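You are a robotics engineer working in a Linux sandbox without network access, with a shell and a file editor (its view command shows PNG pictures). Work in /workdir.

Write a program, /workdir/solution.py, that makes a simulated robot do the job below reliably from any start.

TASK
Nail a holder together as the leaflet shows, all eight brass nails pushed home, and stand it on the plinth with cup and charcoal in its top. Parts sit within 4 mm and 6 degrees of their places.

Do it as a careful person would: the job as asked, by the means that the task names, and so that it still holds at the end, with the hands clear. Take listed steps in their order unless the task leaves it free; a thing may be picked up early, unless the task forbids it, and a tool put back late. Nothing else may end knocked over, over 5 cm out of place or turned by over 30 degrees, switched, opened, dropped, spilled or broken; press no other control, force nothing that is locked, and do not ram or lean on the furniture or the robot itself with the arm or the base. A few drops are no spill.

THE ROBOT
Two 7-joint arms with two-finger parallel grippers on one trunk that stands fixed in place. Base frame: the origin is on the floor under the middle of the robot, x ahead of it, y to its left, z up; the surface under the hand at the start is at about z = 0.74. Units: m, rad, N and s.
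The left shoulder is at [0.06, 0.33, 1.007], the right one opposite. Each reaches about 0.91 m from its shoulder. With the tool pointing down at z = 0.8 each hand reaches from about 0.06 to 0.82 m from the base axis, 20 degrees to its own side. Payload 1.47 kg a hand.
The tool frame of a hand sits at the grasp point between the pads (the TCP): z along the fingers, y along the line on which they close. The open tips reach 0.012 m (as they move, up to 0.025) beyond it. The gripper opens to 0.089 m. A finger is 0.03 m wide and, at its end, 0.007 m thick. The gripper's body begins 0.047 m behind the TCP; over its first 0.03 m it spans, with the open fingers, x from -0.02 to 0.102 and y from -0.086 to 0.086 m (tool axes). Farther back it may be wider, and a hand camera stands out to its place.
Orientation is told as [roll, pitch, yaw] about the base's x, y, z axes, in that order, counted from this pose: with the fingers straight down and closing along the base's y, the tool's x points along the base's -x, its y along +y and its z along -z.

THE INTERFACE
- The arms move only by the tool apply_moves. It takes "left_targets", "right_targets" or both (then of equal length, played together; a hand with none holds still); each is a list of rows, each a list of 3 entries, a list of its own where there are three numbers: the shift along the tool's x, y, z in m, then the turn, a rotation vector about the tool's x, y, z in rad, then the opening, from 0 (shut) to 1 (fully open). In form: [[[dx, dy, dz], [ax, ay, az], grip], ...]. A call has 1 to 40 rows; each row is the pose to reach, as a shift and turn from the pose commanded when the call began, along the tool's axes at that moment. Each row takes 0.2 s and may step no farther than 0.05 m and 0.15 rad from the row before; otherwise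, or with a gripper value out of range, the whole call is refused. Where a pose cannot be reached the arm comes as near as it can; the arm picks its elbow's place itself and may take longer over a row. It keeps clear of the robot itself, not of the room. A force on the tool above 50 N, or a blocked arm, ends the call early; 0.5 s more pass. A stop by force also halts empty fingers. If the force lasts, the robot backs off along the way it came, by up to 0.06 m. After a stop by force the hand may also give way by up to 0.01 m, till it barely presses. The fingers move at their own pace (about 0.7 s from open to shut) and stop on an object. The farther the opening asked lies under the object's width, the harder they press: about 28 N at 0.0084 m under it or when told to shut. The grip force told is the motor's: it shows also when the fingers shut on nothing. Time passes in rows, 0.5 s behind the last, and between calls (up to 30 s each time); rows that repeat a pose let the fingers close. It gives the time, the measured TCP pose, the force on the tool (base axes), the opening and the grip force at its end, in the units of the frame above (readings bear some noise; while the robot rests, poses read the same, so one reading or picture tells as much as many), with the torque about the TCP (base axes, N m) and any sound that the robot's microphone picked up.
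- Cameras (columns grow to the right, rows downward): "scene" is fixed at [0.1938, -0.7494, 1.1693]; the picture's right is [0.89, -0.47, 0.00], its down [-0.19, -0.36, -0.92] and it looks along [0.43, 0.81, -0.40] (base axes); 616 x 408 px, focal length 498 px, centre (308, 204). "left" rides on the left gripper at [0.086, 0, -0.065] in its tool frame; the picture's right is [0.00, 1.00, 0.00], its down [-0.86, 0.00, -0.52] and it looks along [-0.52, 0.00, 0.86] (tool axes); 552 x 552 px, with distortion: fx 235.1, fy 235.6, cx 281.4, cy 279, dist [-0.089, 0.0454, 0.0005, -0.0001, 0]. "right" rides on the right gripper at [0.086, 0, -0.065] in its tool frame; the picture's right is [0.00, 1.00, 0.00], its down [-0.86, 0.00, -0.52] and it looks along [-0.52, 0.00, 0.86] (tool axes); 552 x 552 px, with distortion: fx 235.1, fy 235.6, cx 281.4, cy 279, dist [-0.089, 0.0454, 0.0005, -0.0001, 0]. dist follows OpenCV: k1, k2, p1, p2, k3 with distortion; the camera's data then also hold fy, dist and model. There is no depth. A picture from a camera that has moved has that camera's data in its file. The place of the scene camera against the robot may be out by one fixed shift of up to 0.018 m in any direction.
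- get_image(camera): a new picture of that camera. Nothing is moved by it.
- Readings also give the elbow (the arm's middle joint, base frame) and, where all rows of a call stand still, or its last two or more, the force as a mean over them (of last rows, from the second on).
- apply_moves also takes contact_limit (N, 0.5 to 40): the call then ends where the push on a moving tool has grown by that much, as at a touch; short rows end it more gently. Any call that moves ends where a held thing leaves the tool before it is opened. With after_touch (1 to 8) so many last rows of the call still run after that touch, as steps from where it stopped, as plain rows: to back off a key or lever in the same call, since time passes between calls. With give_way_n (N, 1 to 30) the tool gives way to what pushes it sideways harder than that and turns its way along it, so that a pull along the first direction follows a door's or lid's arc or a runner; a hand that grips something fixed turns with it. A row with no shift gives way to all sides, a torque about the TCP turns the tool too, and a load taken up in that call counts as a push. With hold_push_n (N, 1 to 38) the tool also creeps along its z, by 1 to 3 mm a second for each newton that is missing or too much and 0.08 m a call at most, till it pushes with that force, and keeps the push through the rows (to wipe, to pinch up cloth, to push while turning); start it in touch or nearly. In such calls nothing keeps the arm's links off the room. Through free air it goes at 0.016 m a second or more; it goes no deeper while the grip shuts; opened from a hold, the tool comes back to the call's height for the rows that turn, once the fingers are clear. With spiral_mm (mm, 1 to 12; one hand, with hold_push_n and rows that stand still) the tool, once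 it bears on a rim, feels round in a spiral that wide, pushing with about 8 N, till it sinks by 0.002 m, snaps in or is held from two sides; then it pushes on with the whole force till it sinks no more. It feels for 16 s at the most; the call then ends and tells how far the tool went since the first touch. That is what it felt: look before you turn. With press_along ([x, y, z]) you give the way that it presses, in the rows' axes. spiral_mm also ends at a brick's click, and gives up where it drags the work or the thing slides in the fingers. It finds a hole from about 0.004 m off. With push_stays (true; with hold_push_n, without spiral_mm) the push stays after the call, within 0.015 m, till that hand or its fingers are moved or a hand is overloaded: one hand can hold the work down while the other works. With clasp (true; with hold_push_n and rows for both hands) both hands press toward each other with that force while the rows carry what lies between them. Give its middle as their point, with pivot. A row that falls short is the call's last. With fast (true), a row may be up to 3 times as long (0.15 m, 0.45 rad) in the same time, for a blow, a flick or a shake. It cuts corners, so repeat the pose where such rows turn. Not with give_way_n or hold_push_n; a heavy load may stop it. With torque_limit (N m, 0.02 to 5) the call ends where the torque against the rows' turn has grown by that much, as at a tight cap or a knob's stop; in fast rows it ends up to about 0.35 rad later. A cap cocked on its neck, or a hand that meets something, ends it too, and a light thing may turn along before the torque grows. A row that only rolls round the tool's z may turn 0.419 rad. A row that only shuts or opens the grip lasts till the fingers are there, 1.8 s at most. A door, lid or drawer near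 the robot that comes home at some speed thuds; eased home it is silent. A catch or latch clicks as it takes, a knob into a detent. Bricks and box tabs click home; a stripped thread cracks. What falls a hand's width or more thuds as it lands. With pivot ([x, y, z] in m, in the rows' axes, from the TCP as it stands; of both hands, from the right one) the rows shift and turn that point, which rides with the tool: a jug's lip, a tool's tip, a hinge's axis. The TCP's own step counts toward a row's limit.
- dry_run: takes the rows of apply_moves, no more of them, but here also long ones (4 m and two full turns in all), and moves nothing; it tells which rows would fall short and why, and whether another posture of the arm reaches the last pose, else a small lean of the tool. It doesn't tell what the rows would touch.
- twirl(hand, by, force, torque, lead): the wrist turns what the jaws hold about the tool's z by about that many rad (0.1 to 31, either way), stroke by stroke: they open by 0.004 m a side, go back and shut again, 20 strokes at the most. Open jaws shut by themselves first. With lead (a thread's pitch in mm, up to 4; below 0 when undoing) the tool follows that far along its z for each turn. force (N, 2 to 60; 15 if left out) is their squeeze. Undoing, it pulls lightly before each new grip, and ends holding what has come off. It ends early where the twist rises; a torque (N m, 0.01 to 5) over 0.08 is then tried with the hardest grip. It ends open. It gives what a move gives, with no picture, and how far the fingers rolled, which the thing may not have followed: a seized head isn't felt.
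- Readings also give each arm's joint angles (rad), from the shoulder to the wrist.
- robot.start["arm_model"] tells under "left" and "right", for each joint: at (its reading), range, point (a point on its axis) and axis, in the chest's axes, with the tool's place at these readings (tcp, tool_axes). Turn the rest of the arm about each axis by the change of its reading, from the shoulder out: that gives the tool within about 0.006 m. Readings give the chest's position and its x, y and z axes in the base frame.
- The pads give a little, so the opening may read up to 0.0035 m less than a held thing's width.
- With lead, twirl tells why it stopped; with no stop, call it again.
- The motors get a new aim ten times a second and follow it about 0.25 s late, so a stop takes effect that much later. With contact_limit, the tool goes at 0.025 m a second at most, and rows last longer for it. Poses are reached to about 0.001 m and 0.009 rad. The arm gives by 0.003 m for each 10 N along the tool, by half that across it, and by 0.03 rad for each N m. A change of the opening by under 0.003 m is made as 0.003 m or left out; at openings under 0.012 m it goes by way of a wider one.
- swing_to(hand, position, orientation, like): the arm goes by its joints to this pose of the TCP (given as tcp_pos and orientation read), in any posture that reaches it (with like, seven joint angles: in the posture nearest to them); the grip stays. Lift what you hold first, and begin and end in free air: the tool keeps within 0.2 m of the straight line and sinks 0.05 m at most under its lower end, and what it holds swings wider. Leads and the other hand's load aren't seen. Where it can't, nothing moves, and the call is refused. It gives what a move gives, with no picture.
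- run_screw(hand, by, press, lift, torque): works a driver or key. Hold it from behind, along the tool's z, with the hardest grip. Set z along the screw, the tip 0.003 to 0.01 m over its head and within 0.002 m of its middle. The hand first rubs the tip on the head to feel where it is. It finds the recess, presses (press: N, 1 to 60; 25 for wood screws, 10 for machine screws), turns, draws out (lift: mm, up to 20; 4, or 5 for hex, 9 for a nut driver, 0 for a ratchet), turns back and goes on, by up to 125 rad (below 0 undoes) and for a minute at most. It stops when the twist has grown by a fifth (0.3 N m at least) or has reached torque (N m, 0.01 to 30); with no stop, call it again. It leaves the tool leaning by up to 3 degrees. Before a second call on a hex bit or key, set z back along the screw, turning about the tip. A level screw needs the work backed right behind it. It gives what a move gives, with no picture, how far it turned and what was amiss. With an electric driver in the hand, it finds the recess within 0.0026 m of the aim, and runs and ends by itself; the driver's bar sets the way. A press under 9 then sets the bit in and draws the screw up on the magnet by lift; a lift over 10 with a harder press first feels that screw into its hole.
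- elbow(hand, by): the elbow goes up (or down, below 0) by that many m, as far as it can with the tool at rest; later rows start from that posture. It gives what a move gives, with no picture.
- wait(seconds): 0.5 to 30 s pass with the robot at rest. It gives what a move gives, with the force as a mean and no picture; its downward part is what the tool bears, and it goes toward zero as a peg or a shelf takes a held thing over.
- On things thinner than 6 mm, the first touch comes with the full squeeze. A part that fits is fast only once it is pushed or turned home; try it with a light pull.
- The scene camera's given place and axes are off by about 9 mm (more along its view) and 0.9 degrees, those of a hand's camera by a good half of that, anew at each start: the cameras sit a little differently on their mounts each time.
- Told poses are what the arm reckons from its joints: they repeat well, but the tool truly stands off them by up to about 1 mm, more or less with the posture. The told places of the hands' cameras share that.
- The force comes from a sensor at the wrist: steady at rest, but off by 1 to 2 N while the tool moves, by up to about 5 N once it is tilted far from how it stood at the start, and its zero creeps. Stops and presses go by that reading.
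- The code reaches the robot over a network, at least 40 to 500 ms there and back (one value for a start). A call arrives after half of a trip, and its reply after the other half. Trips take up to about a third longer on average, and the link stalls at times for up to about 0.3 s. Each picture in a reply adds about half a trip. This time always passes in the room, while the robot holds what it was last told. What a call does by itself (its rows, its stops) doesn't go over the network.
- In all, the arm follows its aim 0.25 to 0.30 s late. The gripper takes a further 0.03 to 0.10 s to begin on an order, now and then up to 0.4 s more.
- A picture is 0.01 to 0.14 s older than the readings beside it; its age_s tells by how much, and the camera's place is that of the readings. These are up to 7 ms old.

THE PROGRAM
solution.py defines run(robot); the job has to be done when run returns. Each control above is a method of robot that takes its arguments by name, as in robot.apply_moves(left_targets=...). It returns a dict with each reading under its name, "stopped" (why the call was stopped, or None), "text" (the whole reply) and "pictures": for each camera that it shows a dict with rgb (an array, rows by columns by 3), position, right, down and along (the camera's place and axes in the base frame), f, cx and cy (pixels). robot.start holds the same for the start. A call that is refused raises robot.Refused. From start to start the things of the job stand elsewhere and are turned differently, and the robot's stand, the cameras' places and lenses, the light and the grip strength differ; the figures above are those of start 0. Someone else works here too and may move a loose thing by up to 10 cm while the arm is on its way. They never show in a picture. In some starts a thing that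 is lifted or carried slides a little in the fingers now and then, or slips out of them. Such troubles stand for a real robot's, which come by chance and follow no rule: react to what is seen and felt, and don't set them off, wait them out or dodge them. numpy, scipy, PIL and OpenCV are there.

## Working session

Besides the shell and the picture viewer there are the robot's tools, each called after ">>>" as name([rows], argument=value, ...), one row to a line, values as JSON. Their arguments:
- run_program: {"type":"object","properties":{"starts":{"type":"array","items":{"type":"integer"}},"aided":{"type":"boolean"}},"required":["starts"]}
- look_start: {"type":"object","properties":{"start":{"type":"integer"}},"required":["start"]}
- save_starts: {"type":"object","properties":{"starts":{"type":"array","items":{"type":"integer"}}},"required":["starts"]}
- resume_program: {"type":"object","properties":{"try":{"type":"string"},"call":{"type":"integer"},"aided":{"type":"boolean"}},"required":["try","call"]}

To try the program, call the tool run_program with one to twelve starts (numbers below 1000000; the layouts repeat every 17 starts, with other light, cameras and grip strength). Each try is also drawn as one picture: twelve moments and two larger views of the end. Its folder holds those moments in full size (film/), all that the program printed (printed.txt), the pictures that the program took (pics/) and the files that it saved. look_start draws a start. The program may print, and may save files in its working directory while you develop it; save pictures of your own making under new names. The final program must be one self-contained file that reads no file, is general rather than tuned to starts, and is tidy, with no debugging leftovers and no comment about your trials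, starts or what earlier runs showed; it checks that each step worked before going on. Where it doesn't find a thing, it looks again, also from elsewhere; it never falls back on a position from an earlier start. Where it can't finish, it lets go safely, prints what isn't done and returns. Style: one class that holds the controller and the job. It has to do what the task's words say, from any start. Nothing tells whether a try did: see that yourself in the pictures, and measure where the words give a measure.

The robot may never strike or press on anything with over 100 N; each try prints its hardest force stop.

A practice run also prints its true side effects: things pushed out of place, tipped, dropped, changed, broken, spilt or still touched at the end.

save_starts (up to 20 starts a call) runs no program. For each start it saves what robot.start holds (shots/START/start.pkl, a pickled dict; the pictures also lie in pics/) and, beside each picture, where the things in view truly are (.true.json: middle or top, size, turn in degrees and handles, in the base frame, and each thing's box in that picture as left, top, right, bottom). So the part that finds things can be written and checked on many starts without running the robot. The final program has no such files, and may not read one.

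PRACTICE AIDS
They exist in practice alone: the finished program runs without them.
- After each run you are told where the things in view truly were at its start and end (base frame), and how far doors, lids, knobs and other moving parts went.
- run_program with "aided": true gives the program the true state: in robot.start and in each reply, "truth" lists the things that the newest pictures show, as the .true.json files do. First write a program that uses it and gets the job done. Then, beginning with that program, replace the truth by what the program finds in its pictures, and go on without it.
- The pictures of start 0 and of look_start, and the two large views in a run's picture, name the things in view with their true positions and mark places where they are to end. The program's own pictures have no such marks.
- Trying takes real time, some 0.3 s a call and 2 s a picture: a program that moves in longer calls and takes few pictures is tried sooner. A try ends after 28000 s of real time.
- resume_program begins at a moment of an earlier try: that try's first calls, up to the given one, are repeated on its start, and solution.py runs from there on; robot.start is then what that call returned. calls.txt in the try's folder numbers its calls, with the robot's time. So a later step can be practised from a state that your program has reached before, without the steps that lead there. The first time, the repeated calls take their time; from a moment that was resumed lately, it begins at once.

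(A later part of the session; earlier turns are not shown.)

```bash
cd /workdir && ls -la . src dev && wc -l src/*.py && cat src/a_math.py src/b_shape.py
```

```text
.:
total 84
drwxr-xr-x  9 agent agent  4096 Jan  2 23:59 .
drwxr-xr-x 22 root  root   4096 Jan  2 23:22 ..
drwxr-xr-x  2 agent agent  4096 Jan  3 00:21 dev
drwxr-xr-x  2 agent agent  4096 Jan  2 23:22 pics
drwxr-xr-x 22 agent agent  4096 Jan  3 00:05 runs
drwxr-xr-x 19 agent agent  4096 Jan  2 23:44 shots
-rw-r--r--  1 agent agent 41281 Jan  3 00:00 solution.py
drwxr-xr-x  2 agent agent  4096 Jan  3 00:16 src
drwxr-xr-x  3 agent agent  4096 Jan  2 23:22 start0
drwxr-xr-x  2 agent agent  4096 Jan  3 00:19 tmp

dev:
total 108
drwxr-xr-x 2 agent agent 4096 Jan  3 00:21 .
drwxr-xr-x 9 agent agent 4096 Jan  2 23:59 ..
-rw-r--r-- 1 agent agent 2108 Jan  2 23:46 base0.py
-rw-r--r-- 1 agent agent  443 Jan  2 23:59 build.py
-rw-r--r-- 1 agent agent 2101 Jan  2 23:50 cal0.py
-rw-r--r-- 1 agent agent 1136 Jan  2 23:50 crop.py
-rw-r--r-- 1 agent agent 1949 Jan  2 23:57 fitjig.py
-rw-r--r-- 1 agent agent 2389 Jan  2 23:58 fitparts.py
-rw-r--r-- 1 agent agent 3347 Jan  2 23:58 fitparts2.py
-rw-r--r-- 1 agent agent 1848 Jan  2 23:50 geo.py
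-rw-r--r-- 1 agent agent 2135 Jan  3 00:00 hooks.py
-rw-r--r-- 1 agent agent 6289 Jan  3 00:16 lib.py
-rw-r--r-- 1 agent agent  947 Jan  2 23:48 mont.py
-rw-r--r-- 1 agent agent  896 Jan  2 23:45 survey.py
-rw-r--r-- 1 agent agent 2759 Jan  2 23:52 t1.py
-rw-r--r-- 1 agent agent  535 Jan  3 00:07 t_cal.py
-rw-r--r-- 1 agent agent 1838 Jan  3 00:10 t_find.py
-rw-r--r-- 1 agent agent  835 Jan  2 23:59 t_jig.py
-rw-r--r-- 1 agent agent 1040 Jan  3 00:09 t_map.py
-rw-r--r-- 1 agent agent 1181 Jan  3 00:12 t_nail.py
-rw-r--r-- 1 agent agent  665 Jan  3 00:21 t_rough.py
-rw-r--r-- 1 agent agent  587 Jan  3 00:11 t_spots.py
-rw-r--r-- 1 agent agent  425 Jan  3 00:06 t_truth.py
-rw-r--r-- 1 agent agent  764 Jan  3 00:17 t_ways.py
-rw-r--r-- 1 agent agent 3912 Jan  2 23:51 tri0.py
-rw-r--r-- 1 agent agent 1137 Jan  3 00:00 x_survey.py

src:
total 88
drwxr-xr-x 2 agent agent  4096 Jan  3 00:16 .
drwxr-xr-x 9 agent agent  4096 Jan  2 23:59 ..
-rw-r--r-- 1 agent agent  5208 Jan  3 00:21 a_math.py
-rw-r--r-- 1 agent agent  6612 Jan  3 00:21 b_shape.py
-rw-r--r-- 1 agent agent  6102 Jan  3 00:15 c_parts.py
-rw-r--r-- 1 agent agent 11144 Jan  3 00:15 d_view.py
-rw-r--r-- 1 agent agent  4516 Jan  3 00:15 e_nail.py
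-rw-r--r-- 1 agent agent  5572 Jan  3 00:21 e_ways.py
-rw-r--r-- 1 agent agent 14415 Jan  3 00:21 f_job.py
-rw-r--r-- 1 agent agent  4065 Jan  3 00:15 g_find.py
-rw-r--r-- 1 agent agent  4570 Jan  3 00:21 h_handle.py
  150 src/a_math.py
  134 src/b_shape.py
  118 src/c_parts.py
  217 src/d_view.py
   89 src/e_nail.py
  110 src/e_ways.py
  292 src/f_job.py
   67 src/g_find.py
   73 src/h_handle.py
 1250 total
import functools
import itertools
from types import SimpleNamespace

import cv2
import numpy as np
from scipy.spatial import ConvexHull
from scipy.spatial.distance import cdist
from scipy.spatial.transform import Rotation

MM = 0.001
DEG = np.pi / 180
LEFT, RIGHT = "left", "right"
OTHER = {LEFT: RIGHT, RIGHT: LEFT}


# Poses are 4 x 4 matrices.

def shift(x=0.0, y=0.0, z=0.0):
    pose = np.eye(4)
    pose[:3, 3] = x, y, z
    return pose


def turn(x=0.0, y=0.0, z=0.0):
    pose = np.eye(4)
    pose[:3, :3] = cv2.Rodrigues(np.array([x, y, z], float))[0]
    return pose


def inverse(pose):
    out = np.eye(4)
    out[:3, :3] = pose[:3, :3].T
    out[:3, 3] = -pose[:3, 3] @ pose[:3, :3]
    return out


def rotvec(pose):
    return Rotation.from_matrix(pose[:3, :3]).as_rotvec()


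def carry(pose, points):
    return np.asarray(points, float) @ pose[:3, :3].T + pose[:3, 3]


def placed(pose, position):
    out = pose.copy()
    out[:3, 3] = position
    return out


def heading(pose):
    return np.arctan2(pose[1, 0], pose[0, 0])


def norm(v):
    return np.linalg.norm(v, axis=-1)


def unit(v):
    return v / np.maximum(norm(v), 1e-12)[..., None]


def dot(a, b):
    return (a * b).sum(-1)


def wrap(angle):
    return (angle + np.pi) % (2 * np.pi) - np.pi


DOWN = np.diag([-1.0, 1.0, -1.0, 1.0])


# Arm kinematics, from the model that the robot tells.

def arm_from(model, chest):
    tool = np.eye(4)
    tool[:3, :3] = Rotation.from_matrix(np.transpose(model["tool_axes"])).as_matrix()
    tool[:3, 3] = model["tcp"]
    return SimpleNamespace(at=np.array(model["at"]), range=np.array(model["range"]), tool=chest @ tool,
                           point=carry(chest, model["point"]), axis=unit(np.array(model["axis"]) @ chest[:3, :3].T))


def hinge(arm, joint, angles):
    """The motions of one joint turned by each of the angles."""
    out = np.tile(np.eye(4), (len(angles), 1, 1))
    skew = np.cross(np.eye(3), arm.axis[joint])
    out[:, :3, :3] += np.sin(angles)[:, None, None] * skew + (1 - np.cos(angles))[:, None, None] * (skew @ skew)
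    out[:, :3, 3] = arm.point[joint] - out[:, :3, :3] @ arm.point[joint]
    return out


def each(motions, point):
    return motions[:, :3, :3] @ point + motions[:, :3, 3]


def forward(arm, postures):
    """Tool poses, elbows and wrists for rows of joint angles."""
    change = np.atleast_2d(postures) - arm.at
    chain = list(itertools.accumulate((hinge(arm, j, change[:, j]) for j in range(7)), np.matmul))
    return chain[6] @ arm.tool, each(chain[2], arm.point[3]), each(chain[3], arm.point[4])


def longest(arm):
    return norm(arm.point[3] - arm.point[0]) + norm(arm.point[4] - arm.point[3])


def overreach(arm, pose):
    """By how much the arm is too short for a pose."""
    wrist, shoulder = carry(inverse(arm.tool), arm.point[4]), carry(inverse(pose), arm.point[0])
    return np.hypot(norm(shoulder[:2]) - norm(wrist[:2]), shoulder[2] - wrist[2]) - longest(arm)


def angle_about(axis, a, b):
    return np.arctan2(dot(np.cross(a, b), axis), dot(a, b) - dot(a, axis) * dot(b, axis))


def two_hinges(first, second, a, b, branch):
    """Angles about two axes at right angles that take a to b, and whether there are any."""
    along_first, along_second = dot(b, first), dot(a, second)
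    rest = dot(b, b) - along_first ** 2 - along_second ** 2
    between = (along_first[:, None] * first + along_second[:, None] * second
               + (branch * np.sqrt(np.maximum(rest, 0)))[:, None] * np.cross(first, second))
    return angle_about(first, between, b), angle_about(second, a, between), rest >= 0


def postures_for(arm, pose, count=180):
    """Rows of joint angles that reach the pose, spread over the arm's self-motion."""
    shoulder, elbow, wrist = arm.point[0], arm.point[3], arm.point[4]
    last = np.linspace(*arm.range[6], count) - arm.at[6]
    six = pose @ inverse(arm.tool) @ hinge(arm, 6, -last)
    upper, fore = shoulder - elbow, wrist - elbow
    cosine = (dot(upper, upper) + dot(fore, fore) - norm(each(six, wrist) - shoulder) ** 2) / (2 * norm(upper) * norm(fore))
    pick = np.repeat(np.flatnonzero(abs(cosine) < 1), 4)
    if not len(pick):
        return np.zeros((0, 7))
    six, q = six[pick], np.zeros((len(pick), 7))
    bend = angle_about(arm.axis[3], upper, fore)
    q[:, 6], q[:, 3] = last[pick], np.sign(bend) * np.arccos(cosine[pick]) - bend
    q[:, 5], q[:, 4], good = two_hinges(-arm.axis[5], -arm.axis[4], each(hinge(arm, 3, -q[:, 3]), shoulder) - wrist,
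                                        each(np.linalg.inv(six), shoulder) - wrist, np.resize([1, 1, -1, -1], len(q)))
    ball = (six @ hinge(arm, 5, -q[:, 5]) @ hinge(arm, 4, -q[:, 4]) @ hinge(arm, 3, -q[:, 3]))[:, :3, :3]
    q[:, 0], q[:, 1], _ = two_hinges(arm.axis[0], arm.axis[1], np.tile(arm.axis[2], (len(q), 1)),
                                     ball @ arm.axis[2], np.resize([1, -1], len(q)))
    rest = (hinge(arm, 1, -q[:, 1]) @ hinge(arm, 0, -q[:, 0]))[:, :3, :3] @ ball
    q[:, 2] = angle_about(arm.axis[2], arm.axis[1], rest @ arm.axis[1])
    middle = arm.range.mean(1)
    q = wrap(q + arm.at - middle) + middle
    return q[good & (q > arm.range[:, 0]).all(1) & (q < arm.range[:, 1]).all(1)]


# Shapes: corners, edges with the normals of their two faces, and convex solids as rows of planes.

def convex(corners):
    corners = np.array(corners, float) * MM
    hull = ConvexHull(corners)
    edges, faces = [], []
    for i, neighbours in enumerate(hull.neighbors):
        for k, j in enumerate(neighbours):
            if j > i and hull.equations[i, :3] @ hull.equations[j, :3] < 0.96:
                edges.append(np.delete(hull.simplices[i], k))
                faces.append(hull.equations[[i, j], :3])
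    return SimpleNamespace(corners=corners, edges=np.array(edges), faces=np.array(faces),
                           solids=[np.unique(hull.equations.round(5), axis=0)])


def box(x, y, z):
    return convex(list(itertools.product(x, y, z)))


def ring(outline, face):
    """The edges of a closed outline that runs anticlockwise round its material; face is 1 on top, -1 below."""
    corners = np.array(outline, float) * MM
    index = np.arange(len(corners))
    outward = unit(np.cross(np.roll(corners, -1, 0) - corners, [0, 0, 1]))
    return SimpleNamespace(corners=corners, edges=np.c_[index, np.roll(index, -1)], solids=[],
                           faces=np.stack([outward, np.tile([0.0, 0.0, face], (len(index), 1))], 1))


def filling(shape):
    """The same body without edges."""
    return SimpleNamespace(corners=shape.corners, edges=shape.edges[:0], faces=shape.faces[:0], solids=shape.solids)


def union(*shapes):
    first = np.cumsum([0] + [len(s.corners) for s in shapes])
    return SimpleNamespace(corners=np.vstack([s.corners for s in shapes]),
                           edges=np.vstack([s.edges + n for s, n in zip(shapes, first)]),
                           faces=np.vstack([s.faces for s in shapes]), solids=sum((s.solids for s in shapes), []))


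def solids_at(shape, pose):
    back = inverse(pose)
    return [planes @ back for planes in shape.solids]


def moved(shape, pose):
    return SimpleNamespace(corners=carry(pose, shape.corners), edges=shape.edges,
                           faces=shape.faces @ pose[:3, :3].T, solids=solids_at(shape, pose))


def edge_samples(shape, spacing=3 * MM):
    """Points along the edges, with the edges' directions and faces."""
    start, end = shape.corners[shape.edges[:, 0]], shape.corners[shape.edges[:, 1]]
    counts = np.round(norm(end - start) / spacing - 0.3).astype(int)
    edge = np.repeat(np.arange(len(counts)), counts)
    part = np.concatenate([(np.arange(n) + 0.7) / (n + 0.4) for n in counts])[:, None]
    return SimpleNamespace(points=start[edge] * (1 - part) + end[edge] * part, along=unit(end - start)[edge],
                           faces=shape.faces[edge], edge=edge, part=part)


def hidden(eye, points, solids):
    """Which points have a solid between themselves and the eye."""
    out = np.zeros(len(points), bool)
    rays = points - eye
    for planes in solids:
        height, rate = planes[:, :3] @ eye + planes[:, 3] + 0.3 * MM, rays @ planes[:, :3].T
        crossing = -height / np.where(abs(rate) < 1e-12, 1e-12, rate)
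        out |= np.where(rate <= -1e-12, crossing, 0).max(1) < np.where(rate > -1e-12, crossing, 1).min(1)
    return out


def grown(solids, margin):
    return [planes - [0, 0, 0, margin] for planes in solids]


def gap_to(points, solids):
    """A lower bound of each point's distance from the solids."""
    out = np.full(points.shape[:-1], np.inf)
    for planes in solids:
        out = np.minimum(out, (points @ planes[:, :3].T + planes[:, 3]).max(-1))
    return out


def tip_reach(width):
    """How far the finger tips stand beyond the TCP at an opening."""
    return np.sqrt(0.055 ** 2 - (width / 2 - 0.0085) ** 2) - 0.0298


def hand_shape(width, margin=0.0):
    """Fingers, knuckles and body of a hand, in its tool frame."""
    half, tip, m = width / 2 / MM, tip_reach(width) / MM, margin / MM
    parts = [convex([(x * a, y * b, z) for x, y, z in ((25 + m, 52 + m, m - 46), (37 + m, 52 + m, -150))
                     for a in (-1, 1) for b in (-1, 1)])]
    for side in (-1, 1):
        parts.append(box((-16 - m, 16 + m), (side * (half - m), side * (half + 7 + m)), (tip - 55, tip + m)))
        parts.append(box((-9 - m, 9 + m), (side * half, side * (half + 14 + m)), (tip - 55, tip - 11 + m)))
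        parts.append(convex([(x, side * y, z) for x in (-17 - m, 17 + m) for y, z in (
            (half - m, tip - 42 + m), (half + 19 + m, tip - 42 + m), (half * 0.8 + 52 + m, tip - 64 - half / 3 + m),
            (half * 0.8 + 52 + m, -85), (10, -85))]))
    return union(*parts)


@functools.lru_cache(None)
def whole_hand(width_mm):
    """A hand with its camera, its cable and the wrist."""
    return union(hand_shape(width_mm * MM), box((-62, -30), (-20, 20), (-123, -77)), box((30, 116), (-22, 22), (-122, -57)),
                 convex([(55 * np.cos(a), 55 * np.sin(a), z) for a in np.arange(8) * np.pi / 4 for z in (-150, -330)]))


def filled(corners):
    """Points all over a convex body."""
    pairs = np.array(list(itertools.combinations(corners, 2)))
    return np.vstack([corners] + [pairs[:, 0] * part + pairs[:, 1] * (1 - part) for part in (0.25, 0.5, 0.75)])


@functools.lru_cache(None)
def hand_probes(width_mm):
    """Points that stand for the hand in its tool frame, and the room that each needs."""
    half, tip = width_mm / 2, tip_reach(width_mm * MM) / MM
    bodies = [(1.5, [(x * a, 50 * b, z) for x, z in ((20, -47), (23, -77)) for a in (-1, 1) for b in (-1, 0, 1)]),
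              (3, [(x * a, y * b, z) for x, y, z in ((27, 49, -95), (37, 42, -150)) for a in (-1, 1) for b in (-1, 1)]),
              (2, list(itertools.product((-56, -35), (-16, 16), (-118, -80.5))))]
    for side in (-1, 1):
        bodies += [(0, [(a * x, side * y, z) for a in (-1, 1) for y in (half, half + 7) for x, z in ((13, tip), (15.5, tip - 4))]),
                   (0.5, list(itertools.product((-15.5, 15.5), (side * half, side * (half + 7)), (tip - 42, tip - 8)))),
                   (0.5, list(itertools.product((-9, 9), [side * (half + 13)], (tip - 42, tip - 10)))),
                   (2, [(a * x, side * y, z) for a in (-1, 1) for x, y, z in (
                       (16, half + 2, tip - 42), (16, half + 18, tip - 42), (9, half * 0.8 + 51, tip - 59 - half / 2.5))])]
    groups = [(room, filled(np.array(corners, float))) for room, corners in bodies]
    groups += [(24, [(89, 0, -82)]), (14, [(70, 0, -100), (52, 0, -112)]), (54, [(0, 0, z) for z in (-170, -210, -250)])]
    return (np.vstack([points for _, points in groups]) * MM,
            np.concatenate([np.full(len(points), room) for room, points in groups]) * MM)
```

```bash
cd /workdir && cat src/c_parts.py src/d_view.py
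```

```text
# The things, in mm. Panels, holder and bays have x toward the wide end, y across the holder and z up as they lie in the jig.

THICK = 7.5
FLARE, RISE = 0.083, 0.062
HOLE_X = 50


def half_width(x):
    return 41.6 + FLARE * x


def half_depth(x):
    return 28.2 + RISE * x


def slab(outline, low, high, fillings):
    return union(ring([(x, y, high) for x, y in outline], 1), ring([(x, y, low) for x, y in outline], -1),
                 *[filling(convex([(x, y, z) for x, y in part for z in (low, high)])) for part in fillings])


def panel_shape(end, half, horn, notch, narrow, wide):
    side = [(notch - end, -narrow), (-end, horn - half(-end)), (-end, -half(-end)),
            (end, -half(end)), (end, horn - half(end)), (end - notch, -wide)]
    middle = [(x, s * half(x)) for x in (notch - end, end - notch) for s in (-1, 1)]
    return slab(side + [(x, -y) for x, y in side[::-1]], -THICK / 2, THICK / 2,
                [middle, side[1:5], [(x, -y) for x, y in side[1:5]]])


def jig_shape():
    def wall(x):
        return half_width(x) + 0.7

    parts = [ring([(-106, -149.4, 12), (88, -149.4, 12), (88, 149.4, 12), (-106, 149.4, 12)], 1),
             filling(box((-106, 88), (-149.4, 149.4), (0, 12)))]
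    for y0, floor in ((75, 33.7), (-75, 21.4)):
        parts.append(convex([(x, y0 + s * (wall(x) + 10), z) for x in (-88, 88) for s in (-1, 1) for z in (12, floor - RISE * x)]))
        for s, (e, inner) in itertools.product((-1, 1), ((-1, 27.2), (1, 40.2))):
            def profile(x, thickness):
                low, top = floor - RISE * x, 97.4 + RISE * x
                return (0, low), (thickness, low), (thickness, top), (2.3, top), (0, top - 2.9)

            parts.append(convex([(x, y0 + s * (wall(x) + d), z) for x in (e * 63.6, e * 88) for d, z in profile(x, 10)]))
            parts.append(convex([(e * (80 + d), y0 + s * y, z) for y in (inner, wall(e * 80)) for d, z in profile(e * 84, 8)]))
    parts.append(convex([(x, 75 + s * (33.2 + FLARE * x - d), z - RISE * x) for x in (-48.9, 48.9) for s in (-1, 1)
                         for d, z in ((0, 33.7), (0, 59.9), (2.9, 64.8))]))
    for e in (-1, 1):
        parts.append(convex([(e * x, 75 + s * wall(e * x), 33.7 - RISE * e * 80 + z) for s in (-1, 1)
                             for x, z in ((77, 0), (82.1, 0), (82.1, 13.4), (80, 13.4), (77, 7.6))]))
    return union(*parts)


def plinth_shape():
    half = [(46, -46), (46, -24.4), (39, -15.8), (39, 15.8), (46, 24.4), (46, 46)]
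    base = slab(half + [(-x, -y) for x, y in half], 0, 17.5,
                [list(itertools.product(x, y)) for x, y in (((-39, 39), (-46, 46)), ((-46, 46), (24, 46)), ((-46, 46), (-46, -24)))])
    return union(base, convex([(a * (22 - d), b * (26 - d), z) for a in (-1, 1) for b in (-1, 1)
                               for d, z in ((0, 17.5), (0, 36.8), (2.7, 41.5))]))


def cup_shape():
    def rim(x, y, z):
        half = [(x, 4 - y), (x, y - 4), (x - 4, y), (4 - x, y)]
        return [(a, b, z) for a, b in half] + [(-a, -b, z) for a, b in half]

    return union(ring(rim(28.2, 35.5, 40), 1), filling(convex(rim(28.2, 35.5, 40) + rim(23.8, 30.4, 0))),
                 *[box((s * 28.2, s * 42), (-19, 19), (39.3, 40.1)) for s in (-1, 1)])


def circle(radius, count):
    return [(radius * np.cos(a), radius * np.sin(a)) for a in np.arange(count) * 2 * np.pi / count]


KEYHOLE = [(-18.3, 0), (-13.5, 9), (-7, 13.6), (-3, 11), (7.5, 13.5), (15, 11.5), (21, 6.3), (23.4, 0)]
FACE_PANEL = union(panel_shape(79, half_width, 6.4, 12.9, 15.5, 26.7),
                   ring([(x, y, THICK / 2) for x, y in KEYHOLE] + [(x, -y, THICK / 2) for x, y in KEYHOLE[-2:0:-1]], 1))
SIDE_PANEL = moved(panel_shape(75.7, half_depth, 4.8, 10, 9.7, 17.5), turn(x=90 * DEG))
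JIG, PLINTH, CUP = jig_shape(), plinth_shape(), cup_shape()
CHARCOAL = slab(circle(16.7, 16), 0, 16, [circle(16.7, 16)])
NAIL_BLOCK = box((-40, 40), (-75, 75), (0, 13))
SLOTTED_BLOCK = box((-50, 50), (-42, 42), (0, 28))
RACK = box((-43, 43), (-110, 110), (0, 19.5))
LEAFLET = union(convex([(x, y, z) for y in (-211, 211) for x, z in ((0, 1), (148, 265), (151, 264), (3, 0))]),
                filling(convex([(x, y, z) for y in (-200, 200) for x, z in ((3, 0), (149, 262), (153, 262), (195, 0))])))

# The table top round the jig, which is screwed to it, and what borders on it: the wall and the next bench.
TABLE_TOP = 0.74
TABLE = np.array([(-0.23, -0.52), (0.3, 0.46)])
BORDERS = union(box((295, 400), (-900, 900), (0, 900)), box((-300, 300), (550, 900), (0, 60)), box((-300, 300), (720, 900), (0, 280)))

# Places: the panels in the holder, the holder in the bays and on the plinth, the cup in the holder.
SIDE_PLACES = [shift(y=s * (half_width(0) - THICK / 2) * MM) @ turn(z=s * np.arctan(FLARE)) for s in (-1, 1)]
FACE_PLACE = shift(z=(half_depth(0) + THICK / 2) * MM) @ turn(y=-np.arctan(RISE))
OVER = turn(x=np.pi)
HOLES = np.array([(x, s * (half_width(x) - THICK / 2), THICK / 2) for x in (-HOLE_X, HOLE_X) for s in (-1, 1)]) * MM
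BAY_A, BAY_B = shift(0, 75 * MM, 62 * MM), shift(0, -75 * MM, 62 * MM)
ON_PLINTH = shift(z=96.5 * MM) @ turn(y=-90 * DEG)
CUP_PLACE = turn(y=90 * DEG) @ shift(z=(66 - 39.3) * MM)
SIDES = union(*[moved(SIDE_PANEL, place) for place in SIDE_PLACES])
TROUGH = union(SIDES, moved(FACE_PANEL, FACE_PLACE))
HOLDER = union(TROUGH, moved(FACE_PANEL, OVER @ FACE_PLACE))

# How the loose things rest, above the table top.
SIDE_REST = shift(z=40.3 * MM) @ turn(y=-np.arctan(RISE))
FACE_REST = shift(z=23.6 * MM)

# The hands.
WIDE_OPEN = 0.0888
EYE = np.array([0.086, 0, -0.065])
SIGHT = unit(np.array([-0.3, 0, 1]))
AROUND = np.array([(x, y, 0) for x, y in circle(15 * MM, 6)])

# A nail as balls (x, y, z, radius), with its origin in the middle of the head and z toward the point.
NAIL_LENGTH, HEAD_RADIUS, HEAD_HALF = 20 * MM, 4.5 * MM, 2 * MM
NAIL_BALLS = np.array([(0, 0, z, 1.1) for z in np.linspace(2.5, 19, 18)] + [(x, y, 0, 2) for x, y in circle(2.7, 12)] + [(0, 0, 0, 2.1)]) * MM
NAIL = union(box((-4.5, 4.5), (-4.5, 4.5), (-2, 2)), box((-1, 1), (-1, 1), (2, 20)))
NAIL_REST = shift(z=HEAD_RADIUS) @ turn(y=90 * DEG)


# Pictures. A view holds a picture, its lens, the tool's pose and the camera's pose.

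def project(view, points, camera=None):
    camera = view.camera if camera is None else camera
    local = (points - camera[:3, 3]) @ camera[:3, :3]
    depth = np.maximum(local[..., 2], 1e-4)
    x, y = np.clip(local[..., 0] / depth, -3, 3), np.clip(local[..., 1] / depth, -3, 3)
    k1, k2, p1, p2, k3 = view.dist
    r = np.minimum(x * x + y * y, view.widest)
    gain = 1 + r * (k1 + r * (k2 + r * k3))
    bent = np.stack([x * gain + 2 * p1 * x * y + p2 * (r + 2 * x * x), y * gain + p1 * (r + 2 * y * y) + 2 * p2 * x * y], -1)
    return bent * view.focal + view.centre


def sample(image, pixels):
    flat = pixels.reshape(len(pixels), -1, 2).astype(np.float32)
    return cv2.remap(image, flat, None, cv2.INTER_LINEAR).reshape(pixels.shape[:-1] + image.shape[2:])


def free_of_hand(view, margin):
    """The pixels that the hand itself doesn't cover."""
    free = np.zeros(view.rgb.shape[:2], np.float32)
    free[4:-4, 4:-4] = 1
    grid = np.stack(np.meshgrid(np.arange(0, free.shape[1], 4), np.arange(0, free.shape[0], 4)), -1) + 1.5
    eye = view.camera[:3, 3]
    covered = hidden(eye, eye + 0.3 * rays_of(view, grid), solids_at(hand_shape(view.width, margin), view.tool))
    covered = cv2.resize(covered.reshape(grid.shape[:2]).astype(np.float32), free.shape[::-1])
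    return free * (covered < 0.3)


def rays_of(view, pixels):
    lens = np.array([[view.focal[0], 0, view.centre[0]], [0, view.focal[1], view.centre[1]], [0, 0, 1]])
    flat = cv2.undistortPointsIter(np.reshape(pixels, (-1, 1, 2)).astype(float), lens, view.dist, None, None, (3, 20, 1e-4))
    return unit(np.c_[flat[:, 0], np.ones(len(flat))] @ view.camera[:3, :3].T)


def in_sight(view, points, solids=()):
    if not len(points):
        return np.zeros(0, bool)
    seen = sample(view.free, project(view, points)) > 0.99
    seen[seen] = ~hidden(view.camera[:3, 3], points[seen], solids)
    return seen


def visible_edges(view, samples, pose, solids):
    points = carry(pose, samples.points)
    facing = dot(samples.faces @ pose[:3, :3].T, unit(view.camera[:3, 3] - points)[:, None])
    index = np.flatnonzero(facing.max(1) > 0.12)
    return index[in_sight(view, points[index], solids)]


def find_edges(view, points, along, reach):
    """For points on model edges: the nearby picture edge, the direction across it, and its strength from 0 to 1."""
    pixels = project(view, points)
    tangent = unit(project(view, points + along * MM) - pixels)
    across = tangent[:, ::-1] * [1, -1]
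    steps = np.arange(-reach - 1, reach + 1.1, 0.5)
    line = pixels[:, None] + steps[:, None] * across[:, None]
    profile = sum(sample(view.tone, line + k * tangent[:, None]) for k in (-1.5, -0.5, 0.5, 1.5)) / 4
    slope = norm(profile[:, 2:] - profile[:, :-2])
    before, here, after, steps = slope[:, :-2], slope[:, 1:-1], slope[:, 2:], steps[2:-2]
    merit = np.sqrt(here) * (here >= before) * (here > after) * np.exp(-(steps / reach) ** 2)
    rows, best = np.arange(len(pixels)), merit.argmax(1)
    before, here, after = before[rows, best], here[rows, best], after[rows, best]
    offset = steps[best] + np.clip(0.25 * (after - before) / np.maximum(2 * here - before - after, 1e-6), -0.25, 0.25)
    strength = np.clip((here - 0.015) / 0.06, 0, 1) * (merit[rows, best] > 0)
    return pixels + offset[:, None] * across, across, strength


def solve(misfit, weights, spread, tolerance, start):
    """Robust least squares for small changes that are expected within their spread."""
    change = start.copy()
    base = misfit(change)
    slopes = np.stack([(misfit(change + step) - base) / 1e-5 for step in 1e-5 * np.eye(len(change))], 1)
    prior = np.diag(1 / np.square(spread))
    for _ in range(6):
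        trust = weights / (1 + ((base + slopes @ (change - start)) / tolerance) ** 2) ** 2
        change = start - np.linalg.solve(slopes.T @ (slopes * trust[:, None]) + prior, slopes.T @ (base * trust) + prior @ start)
    return change


def nudge(change):
    return shift(*change[:3]) @ turn(*change[3:6])


def nudged(pose, change):
    """A pose shifted along the base axes and turned about its own origin."""
    return placed(turn(*change[3:6]) @ pose, pose[:3, 3] + change[:3])


def told_camera(picture):
    told = np.eye(4)
    told[:3, :3] = Rotation.from_matrix(np.transpose([picture["right"], picture["down"], picture["along"]])).as_matrix()
    return placed(told, picture["position"])


def make_view(picture, mount, correction, width, margin):
    rgb = np.asarray(picture["rgb"], np.float32)
    told = told_camera(picture)
    view = SimpleNamespace(rgb=rgb, tone=cv2.GaussianBlur(np.sqrt(rgb + 8) / 5, (0, 0), 0.6), width=width,
                           told=told, camera=told @ correction, tool=told @ inverse(mount),
                           dist=np.array(picture.get("dist", np.zeros(5)), float),
                           focal=np.array([picture["f"], picture.get("fy", picture["f"])]),
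                           centre=np.array([picture["cx"], picture["cy"]]) - 0.5)
    view.widest = 1.3 * np.sum((view.centre / view.focal) ** 2)
    view.free = free_of_hand(view, margin)
    return view


def fit_pose(views, shape, pose, spread, around=(), reaches=(5, 3, 2, 1.5), calibrate=False):
    """Lays a shape's edges on those in the views.

    The spread says how far the pose may move and turn along the base axes. Gives the pose, the share
    of the edges that agree, and (when calibrating) what is to be added to the cameras' poses.
    """
    samples = edge_samples(shape, 2 * MM)
    spread = np.maximum(np.r_[spread, [5 * MM] * 3 + [0.01] * 3] if calibrate else spread, 1e-7) * 0.3
    change, agreement = np.zeros(len(spread)), 0.0

    def camera(view, c):
        return view.camera @ nudge(c[6:]) if calibrate else view.camera

    def misfit(c):
        points = carry(nudged(pose, c), samples.points)
        return np.concatenate([dot(project(v, points[i], camera(v, c)) - at, across) for v, i, at, across, _ in found])

    for reach in reaches:
        now, found = nudged(pose, change), []
        for view in views:
            trial = SimpleNamespace(**{**vars(view), "camera": camera(view, change)})
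            index = visible_edges(trial, samples, now, solids_at(shape, now) + list(around))
            if len(index):
                found.append((view, index) + find_edges(trial, carry(now, samples.points[index]),
                                                        samples.along[index] @ now[:3, :3].T, reach))
        if sum(len(f[1]) for f in found) < 20:
            return pose, 0.0, np.eye(4)
        strength = np.concatenate([f[4] for f in found])
        change = solve(misfit, strength, spread, 0.6 * reach, change)
        agreement = np.mean(strength * np.exp(-misfit(change) ** 2))
    return nudged(pose, change), agreement, nudge(change[6:]) if calibrate else np.eye(4)


def ground_grid(low, high, cell):
    return np.stack(np.meshgrid(np.arange(low[0], high[0], cell), np.arange(low[1], high[1], cell)), -1)


def at_height(grid, z):
    return np.concatenate([grid, np.full(grid.shape[:-1] + (1,), z)], -1)


def grain_at(views, grid, z):
    """How the pictures' edges run on a level plane: doubled directions, at most 1 long."""
    total, count = np.zeros(grid.shape, np.float32), np.zeros(grid.shape[:2], np.float32)
    for view in views:
        pixels = project(view, at_height(grid, z))
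        plan = cv2.GaussianBlur(sample(view.tone, pixels), (0, 0), 0.7)
        gx, gy = cv2.Sobel(plan, -1, 1, 0) / 8, cv2.Sobel(plan, -1, 0, 1) / 8
        xx, yy, xy = dot(gx, gx), dot(gy, gy), dot(gx, gy)
        weight = cv2.erode(sample(view.free, pixels), np.ones((5, 5))) / (1 + (norm(at_height(grid, z) - view.camera[:3, 3]) / 0.4) ** 4)
        total += np.dstack([xx - yy, 2 * xy]) * (weight / (xx + yy + 0.002))[..., None]
        count += weight
    return total / (count[..., None] + 0.05)


def search(views, shape, rest, low, high, yaws, count, cell=2.5 * MM):
    """The likeliest poses of a shape that lies as in rest, anywhere between two corners and at any of the yaws."""
    lying = moved(shape, rest)
    samples = edge_samples(lying, 2 * cell)
    upper = (samples.faces[:, :, 2].max(1) > 0.45) & ~hidden(np.array([0, 0, 50.0]), samples.points, lying.solids)
    points, along = samples.points[upper], samples.along[upper]
    size = int(norm(points[:, :2]).max() / cell) + 2
    grid = ground_grid(np.asarray(low[:2]) - size * cell, np.asarray(high[:2]) + size * cell, cell)
    levels = np.round(points[:, 2] / (1.6 * cell))
    grain = {level: grain_at(views, grid, points[levels == level, 2].mean()).transpose(2, 0, 1).copy() for level in set(levels)}
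    rows, columns = grid.shape[0] - 2 * size, grid.shape[1] - 2 * size
    scores = np.zeros((len(yaws), rows, columns), np.float32)
    for score, yaw in zip(scores, yaws):
        cells = np.round(carry(turn(z=yaw), points)[:, :2] / cell).astype(int) + size
        for (i, j), level, angle in zip(cells, levels, 2 * (np.arctan2(along[:, 1], along[:, 0]) + yaw)):
            window = grain[level][:, j:j + rows, i:i + columns]
            score -= cv2.addWeighted(window[0], np.cos(angle), window[1], np.sin(angle), 0)
    poses = []
    for _ in range(count):
        k, j, i = np.unravel_index(scores.argmax(), scores.shape)
        poses.append((scores[k, j, i] / len(points), shift(*grid[j + size, i + size]) @ turn(z=yaws[k]) @ rest))
        scores[abs(wrap(yaws - yaws[k])) < 0.5, max(j - 6, 0):j + 7, max(i - 6, 0):i + 7] = -np.inf
    return poses


def jig_in(view, guess, far, yaws):
    """The jig's pose as one view shows it, and how well it agrees."""
    found = [hit for up in np.arange(-18, 19, 6) * MM
             for hit in search([view], JIG, shift(z=guess[2, 3] + up), guess[:3, 3] - far, guess[:3, 3] + far,
                               heading(guess) + yaws, 1, 3 * MM)]
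    fits = [fit_pose([view], JIG, pose, [0.02] * 3 + [0.03] * 3, reaches=(7, 5, 4, 3, 2, 1.5))[:2]
            for _, pose in sorted(found, key=lambda hit: -hit[0])[:3]]
    return max(fits, key=lambda fit: fit[1])


def calibrated(views, jig):
    """From one hand's views at several yaws: the jig's pose, their agreement, and how the camera sits off its told pose."""
    fits = [(view,) + jig_in(view, jig, 0.036, np.arange(-2, 3) * DEG) for view in views]
    fits = [(view.told, inverse(view.camera) @ pose) for view, pose, agreement in fits if agreement > 0.8 * max(f[2] for f in fits)]
    corners = JIG.corners[::8]

    def misfit(c):
        return np.ravel([carry(told @ nudge(c[6:]) @ seen, corners) - carry(nudged(jig, c), corners) for told, seen in fits]) / MM

    change = np.zeros(12)
    for tolerance in (20, 2):
        change = solve(misfit, 0.1, np.r_[0.02, 0.02, 1e-6, 1e-6, 1e-6, 0.03, [8 * MM] * 3, [0.01] * 3], tolerance, change)
    for view in views:
        view.camera = view.told @ nudge(change[6:])
    jig, agreement, more = fit_pose(views, JIG, nudged(jig, change), [0.01, 0.01, 0, 0, 0, 0.02], calibrate=True)
    return jig, agreement, nudge(change[6:]) @ more
```

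```bash
cd /workdir && cat src/e_nail.py src/e_ways.py
```

```text
# Nails in pictures.

def yellowness(tone):
    return (tone[..., 1] - tone[..., 2]) / (tone[..., 1] + 0.3)


def brass_spots(views, solids, low, high, z):
    """Places at a height where the pictures agree on something small and yellow, the plainest first."""
    cell = 1.5 * MM
    points = at_height(ground_grid(low, high, cell), z)
    maps, spots = [], []
    for view in views:
        yellow = cv2.morphologyEx(cv2.GaussianBlur(yellowness(view.tone), (0, 0), 0.8), cv2.MORPH_TOPHAT, np.ones((17, 17)))
        maps.append(cv2.dilate(yellow, np.ones((3, 3))))
        plan = cv2.GaussianBlur(sample(yellow * view.free, project(view, points)), (0, 0), 1.5)
        peaks = points[(plan > 0.05) & (plan == cv2.dilate(plan, np.ones((13, 13)))) & (norm(points - view.camera[:3, 3]) < 0.45)]
        spots.append(peaks[in_sight(view, peaks, solids)])
    spots = np.vstack(spots)
    if not len(spots):
        return []
    weights = np.array([in_sight(view, spots, solids) / (1 + (norm(spots - view.camera[:3, 3]) / 0.35) ** 6) for view in views])
    values = np.array([sample(yellow, project(view, spots)) for view, yellow in zip(views, maps)])
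    plain = ((weights * np.sqrt(values)).sum(0) / (weights.sum(0) + 0.1)) ** 2
    found = []
    for i in np.argsort(-plain):
        if plain[i] > 0.03 and all(norm(spots[i] - spot) > 12 * MM for _, spot in found):
            found.append((plain[i], spots[i]))
    return found


def patch_of(view, centre, radius, solids=()):
    """The rays and colours of the pixels that look freely at a small ball of space."""
    eye = view.camera[:3, 3]
    distance = norm(centre - eye)
    if unit(centre - eye) @ view.camera[:3, 2] < 0.55:
        return None
    half = int(2 * radius / distance * view.focal[0]) + 2
    pixels = (ground_grid((-half, -half), (half, half), 1) + project(view, centre).round()).reshape(-1, 2).astype(int)
    pixels = pixels[((pixels >= 0) & (pixels < view.free.shape[::-1])).all(1)]
    if len(pixels) < 100:
        return None
    rays = rays_of(view, pixels)
    keep = norm(eye + distance * rays - centre) < radius
    keep[keep] = ~hidden(eye, eye + (distance + radius) * rays[keep], list(solids) + solids_at(hand_shape(view.width), view.tool))
    if keep.sum() < 100:
        return None
    colours = view.tone[pixels[keep, 1], pixels[keep, 0]]
    return SimpleNamespace(eye=eye, rays=rays[keep], blur=0.4 * distance / view.focal[0], yellow=yellowness(colours),
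                           colours=np.linalg.qr(colours - colours.mean(0))[0])


def nail_cover(patch, pose, blur):
    """How much of each pixel a nail covers, scaled to mean 0 and length 1."""
    balls = carry(pose, NAIL_BALLS[:, :3]) - patch.eye
    outside = (np.sqrt(np.maximum(dot(balls, balls) - (patch.rays @ balls.T) ** 2, 0)) - NAIL_BALLS[:, 3]).min(1)
    cover = -np.tanh(outside / (2 * np.hypot(patch.blur, blur)))
    return unit(cover - cover.mean())


def likeness(patches, pose, blur=0.0):
    """How well yellow pixels and a nail at the pose go together, up to 1."""
    return np.average([nail_cover(p, pose, blur) @ unit(p.yellow - p.yellow.mean()) for p in patches],
                      weights=[len(p.rays) for p in patches])


def fit_nail(patches, guesses, spread):
    """Lays a nail on the patches, from the best of the guesses. Gives its pose and its likeness."""
    patches = [patch for patch in patches if patch]
    if not patches:
        return guesses[0], 0.0
    pose, change = max(guesses, key=lambda guess: likeness(patches, guess, 0.6 * MM)), np.zeros(6)

    def misfit(c):
        covers = [nail_cover(p, nudged(pose, c), blur) for p in patches]
        return np.concatenate([(cover - p.colours @ (cover @ p.colours)) * len(cover) ** 0.5 for p, cover in zip(patches, covers)])

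    for blur in np.array([1, 1, 0.6, 0.6, 0.3, 0.3, 0, 0, 0, 0]) * MM:
        change = solve(misfit, 0.1, np.maximum(spread, 1e-7), 10, change)
    return nudged(pose, change), likeness(patches, nudged(pose, change))


def lying_nail(views, spot, solids):
    """The pose and the likeness of a nail that lies at a spot."""
    patches = [patch_of(view, spot, 26 * MM, grown(solids, 2 * MM)) for view in views if in_sight(view, spot[None], solids)[0]]
    guesses = [shift(*spot) @ turn(z=yaw) @ turn(y=90 * DEG) @ shift(z=-along)
               for yaw in np.arange(0, 360, 12) * DEG for along in (0, 3 * MM, 8 * MM)]
    return fit_nail(sorted(filter(None, patches), key=lambda patch: patch.blur)[:3], guesses, [0.01, 0.01, 0, 0, 0, 0.5])


# Ways to hold the things. A grip has the tool's pose in the thing's frame, the width held and the opening to come with.

def grips_at(frame, width, opening, leans=(0,), cost=0.0, strain=3.0):
    """Grips whose finger tips go as deep as a frame's origin, along its z, and close along its y."""
    grips = []
    for lean, half_turn in itertools.product(np.array(leans) * DEG, (0, np.pi)):
        back = (11 * abs(np.sin(lean)) - 4 * (1 - np.cos(lean))) * MM
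        tool = frame @ shift(z=-back) @ turn(y=lean) @ turn(z=half_turn) @ shift(z=-tip_reach(width * MM))
        grips.append(SimpleNamespace(tool=tool, width=width * MM, opening=min(opening * MM, WIDE_OPEN), cost=cost + strain * abs(lean)))
    return grips


def both_ways(*angles):
    return [0] + [side * angle for angle in angles for side in (-1, 1)]


def at_mm(x=0.0, y=0.0, z=0.0):
    return shift(x * MM, y * MM, z * MM)


def edge_grips(place, depth):
    """On the faces of a side panel, over its upper edge."""
    return [grip for x in (0, -20, -35) for grip in
            grips_at(place @ at_mm(x, 0, half_depth(x) - depth) @ DOWN, THICK, 24, both_ways(10, 20, 30), -x / 25)]


def face_panel_grips():
    return [grip for side in (np.eye(4), OVER) for grip in
            grips_at(side @ at_mm(-24, 0, 1.2 - THICK / 2) @ DOWN, 2 * half_width(-9), 89, both_ways(5, 10), strain=12)]


def body_grips(place):
    """Across the holder, from over a keyhole panel."""
    return grips_at(place @ at_mm(-26, 0, half_depth(-26) + THICK - 26) @ DOWN, 2 * half_width(-11), 89, both_ways(10, 20, 30))


def rim_grips():
    """On a wall of the holder, from its wide end."""
    walls = SIDE_PLACES + [side @ FACE_PLACE @ turn(x=90 * DEG) for side in (np.eye(4), OVER)]
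    return [grip for wall in walls for grip in grips_at(wall @ at_mm(40) @ turn(y=-90 * DEG), THICK, 22, both_ways(10, 20, 30))]


def cup_grips():
    return (grips_at(at_mm(z=34) @ DOWN, 71, 86, both_ways(8, 16), 1) +
            grips_at(at_mm(z=32) @ turn(z=90 * DEG) @ DOWN, 84, 89, both_ways(8, 16)))


def deep_cup_grips():
    return grips_at(at_mm(z=20) @ DOWN, 71, 86, both_ways(15, 30, 45))


def charcoal_grips(*leans):
    return grips_at(at_mm(z=6) @ DOWN, 33.4, 44, both_ways(*leans))


def nail_grips():
    """On the shank of a lying nail with the head standing out, and on the head from behind."""
    grips = []
    for roll in np.array(both_ways(5, 10)) * DEG:
        frame = turn(z=roll) @ at_mm(3.7 - 11 * abs(roll), 0, 22.5) @ turn(y=90 * DEG)
        grips += grips_at(frame, 2, 8, (-5, 0, 5, 10), 8 * abs(roll), 6)
    for lean in both_ways(8, 16, 24):
        grips += grips_at(turn(z=90 * DEG) @ at_mm(z=3.5 + 11 * abs(np.sin(lean * DEG))), 9, 16, [lean], strain=6)
    return grips


def rough_nail_grip(yaw, aside, lean, roll):
    """On the head of a lying nail from any side, or from end to end. Angles are in degrees, aside is in mm."""
    balls = carry(turn(x=-yaw * DEG), NAIL_BALLS[:, :3]) / MM
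    between = abs(balls[:, 2] + aside) < 18
    low, high = (balls[:, 1] - NAIL_BALLS[:, 3] / MM)[between].min(), (balls[:, 1] + NAIL_BALLS[:, 3] / MM)[between].max()
    opening = high - low + 4
    lift = (opening / 2 + 7) * abs(roll * DEG)
    frame = turn(x=yaw * DEG) @ at_mm(3.7 - lift, (low + high) / 2) @ turn(z=roll * DEG) @ turn(y=90 * DEG) @ at_mm(aside)
    too_high = 11 * abs(np.sin(lean * DEG)) - aside * np.tan(lean * DEG) + (opening + 5) * abs(roll * DEG)
    off_corner = max(abs(aside) - 11 * np.cos(lean * DEG) + 2, 0)
    askew = np.interp(abs((yaw + 90) % 180 - 90), (0, 20, 45, 70, 90), (0, 0.5, 3, 3, 1.5))
    return grips_at(frame, 4, opening, [lean], askew + (too_high / 2.5) ** 4 + (off_corner / 3) ** 2)[0]


def kind_of(shape, rests=(np.eye(4),), period=360, grips=(), rough=()):
    """A kind of thing: how it may rest, after how many degrees it looks the same, its grips, and those that only serve to shift it."""
    return SimpleNamespace(shape=shape, rests=rests, yaws=np.arange(0, period, 4) * DEG, grips=grips, rough=rough or grips,
                           twins=[turn(z=yaw * DEG) for yaw in range(0, 180, period)])


KINDS = {
    "leaflet": kind_of(LEAFLET),
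    "nail block": kind_of(NAIL_BLOCK, period=180),
    "plinth": kind_of(PLINTH, period=180),
    "cup": kind_of(CUP, period=180, grips=cup_grips(), rough=cup_grips() + deep_cup_grips()),
    "charcoal": kind_of(CHARCOAL, period=15, grips=charcoal_grips(8, 16), rough=charcoal_grips(15, 30, 45)),
    "side panel": kind_of(SIDE_PANEL, [SIDE_REST], grips=edge_grips(np.eye(4), 19)),
    "keyhole panel": kind_of(FACE_PANEL, [FACE_REST], grips=face_panel_grips()),
    "nail": kind_of(NAIL, [NAIL_REST], grips=nail_grips()),
    "trough": kind_of(TROUGH, grips=body_grips(np.eye(4)) + [g for place in SIDE_PLACES for g in edge_grips(place @ OVER, 25)]),
    "holder": kind_of(HOLDER, grips=body_grips(np.eye(4)) + body_grips(OVER) + rim_grips()),
}

# How far a fit may move a pose along and about the base axes.
LYING = [0.01, 0.01, 0.001, 0.002, 0.002, 0.1]
LOOSE = [0.01, 0.01, 0.01, 0.1, 0.1, 0.1]

# The first looks over the table: hand, place from the jig's middle, distance and yaw.
SURVEY = [(RIGHT, -0.1, -0.33, 0.25, 0), (RIGHT, 0.11, -0.36, 0.25, 180), (RIGHT, 0, -0.3, 0.25, 90),
          (LEFT, -0.1, 0.02, 0.26, 0), (LEFT, 0, 0, 0.25, 90), (LEFT, -0.04, 0.04, 0.25, 180), (LEFT, 0, 0.05, 0.25, 270),
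          (LEFT, -0.04, 0.3, 0.27, 270), (LEFT, -0.04, 0.33, 0.29, 180),
          (RIGHT, -0.04, -0.15, 0.25, 90), (RIGHT, -0.11, -0.08, 0.25, 180), (RIGHT, -0.11, -0.12, 0.25, 290)]
```

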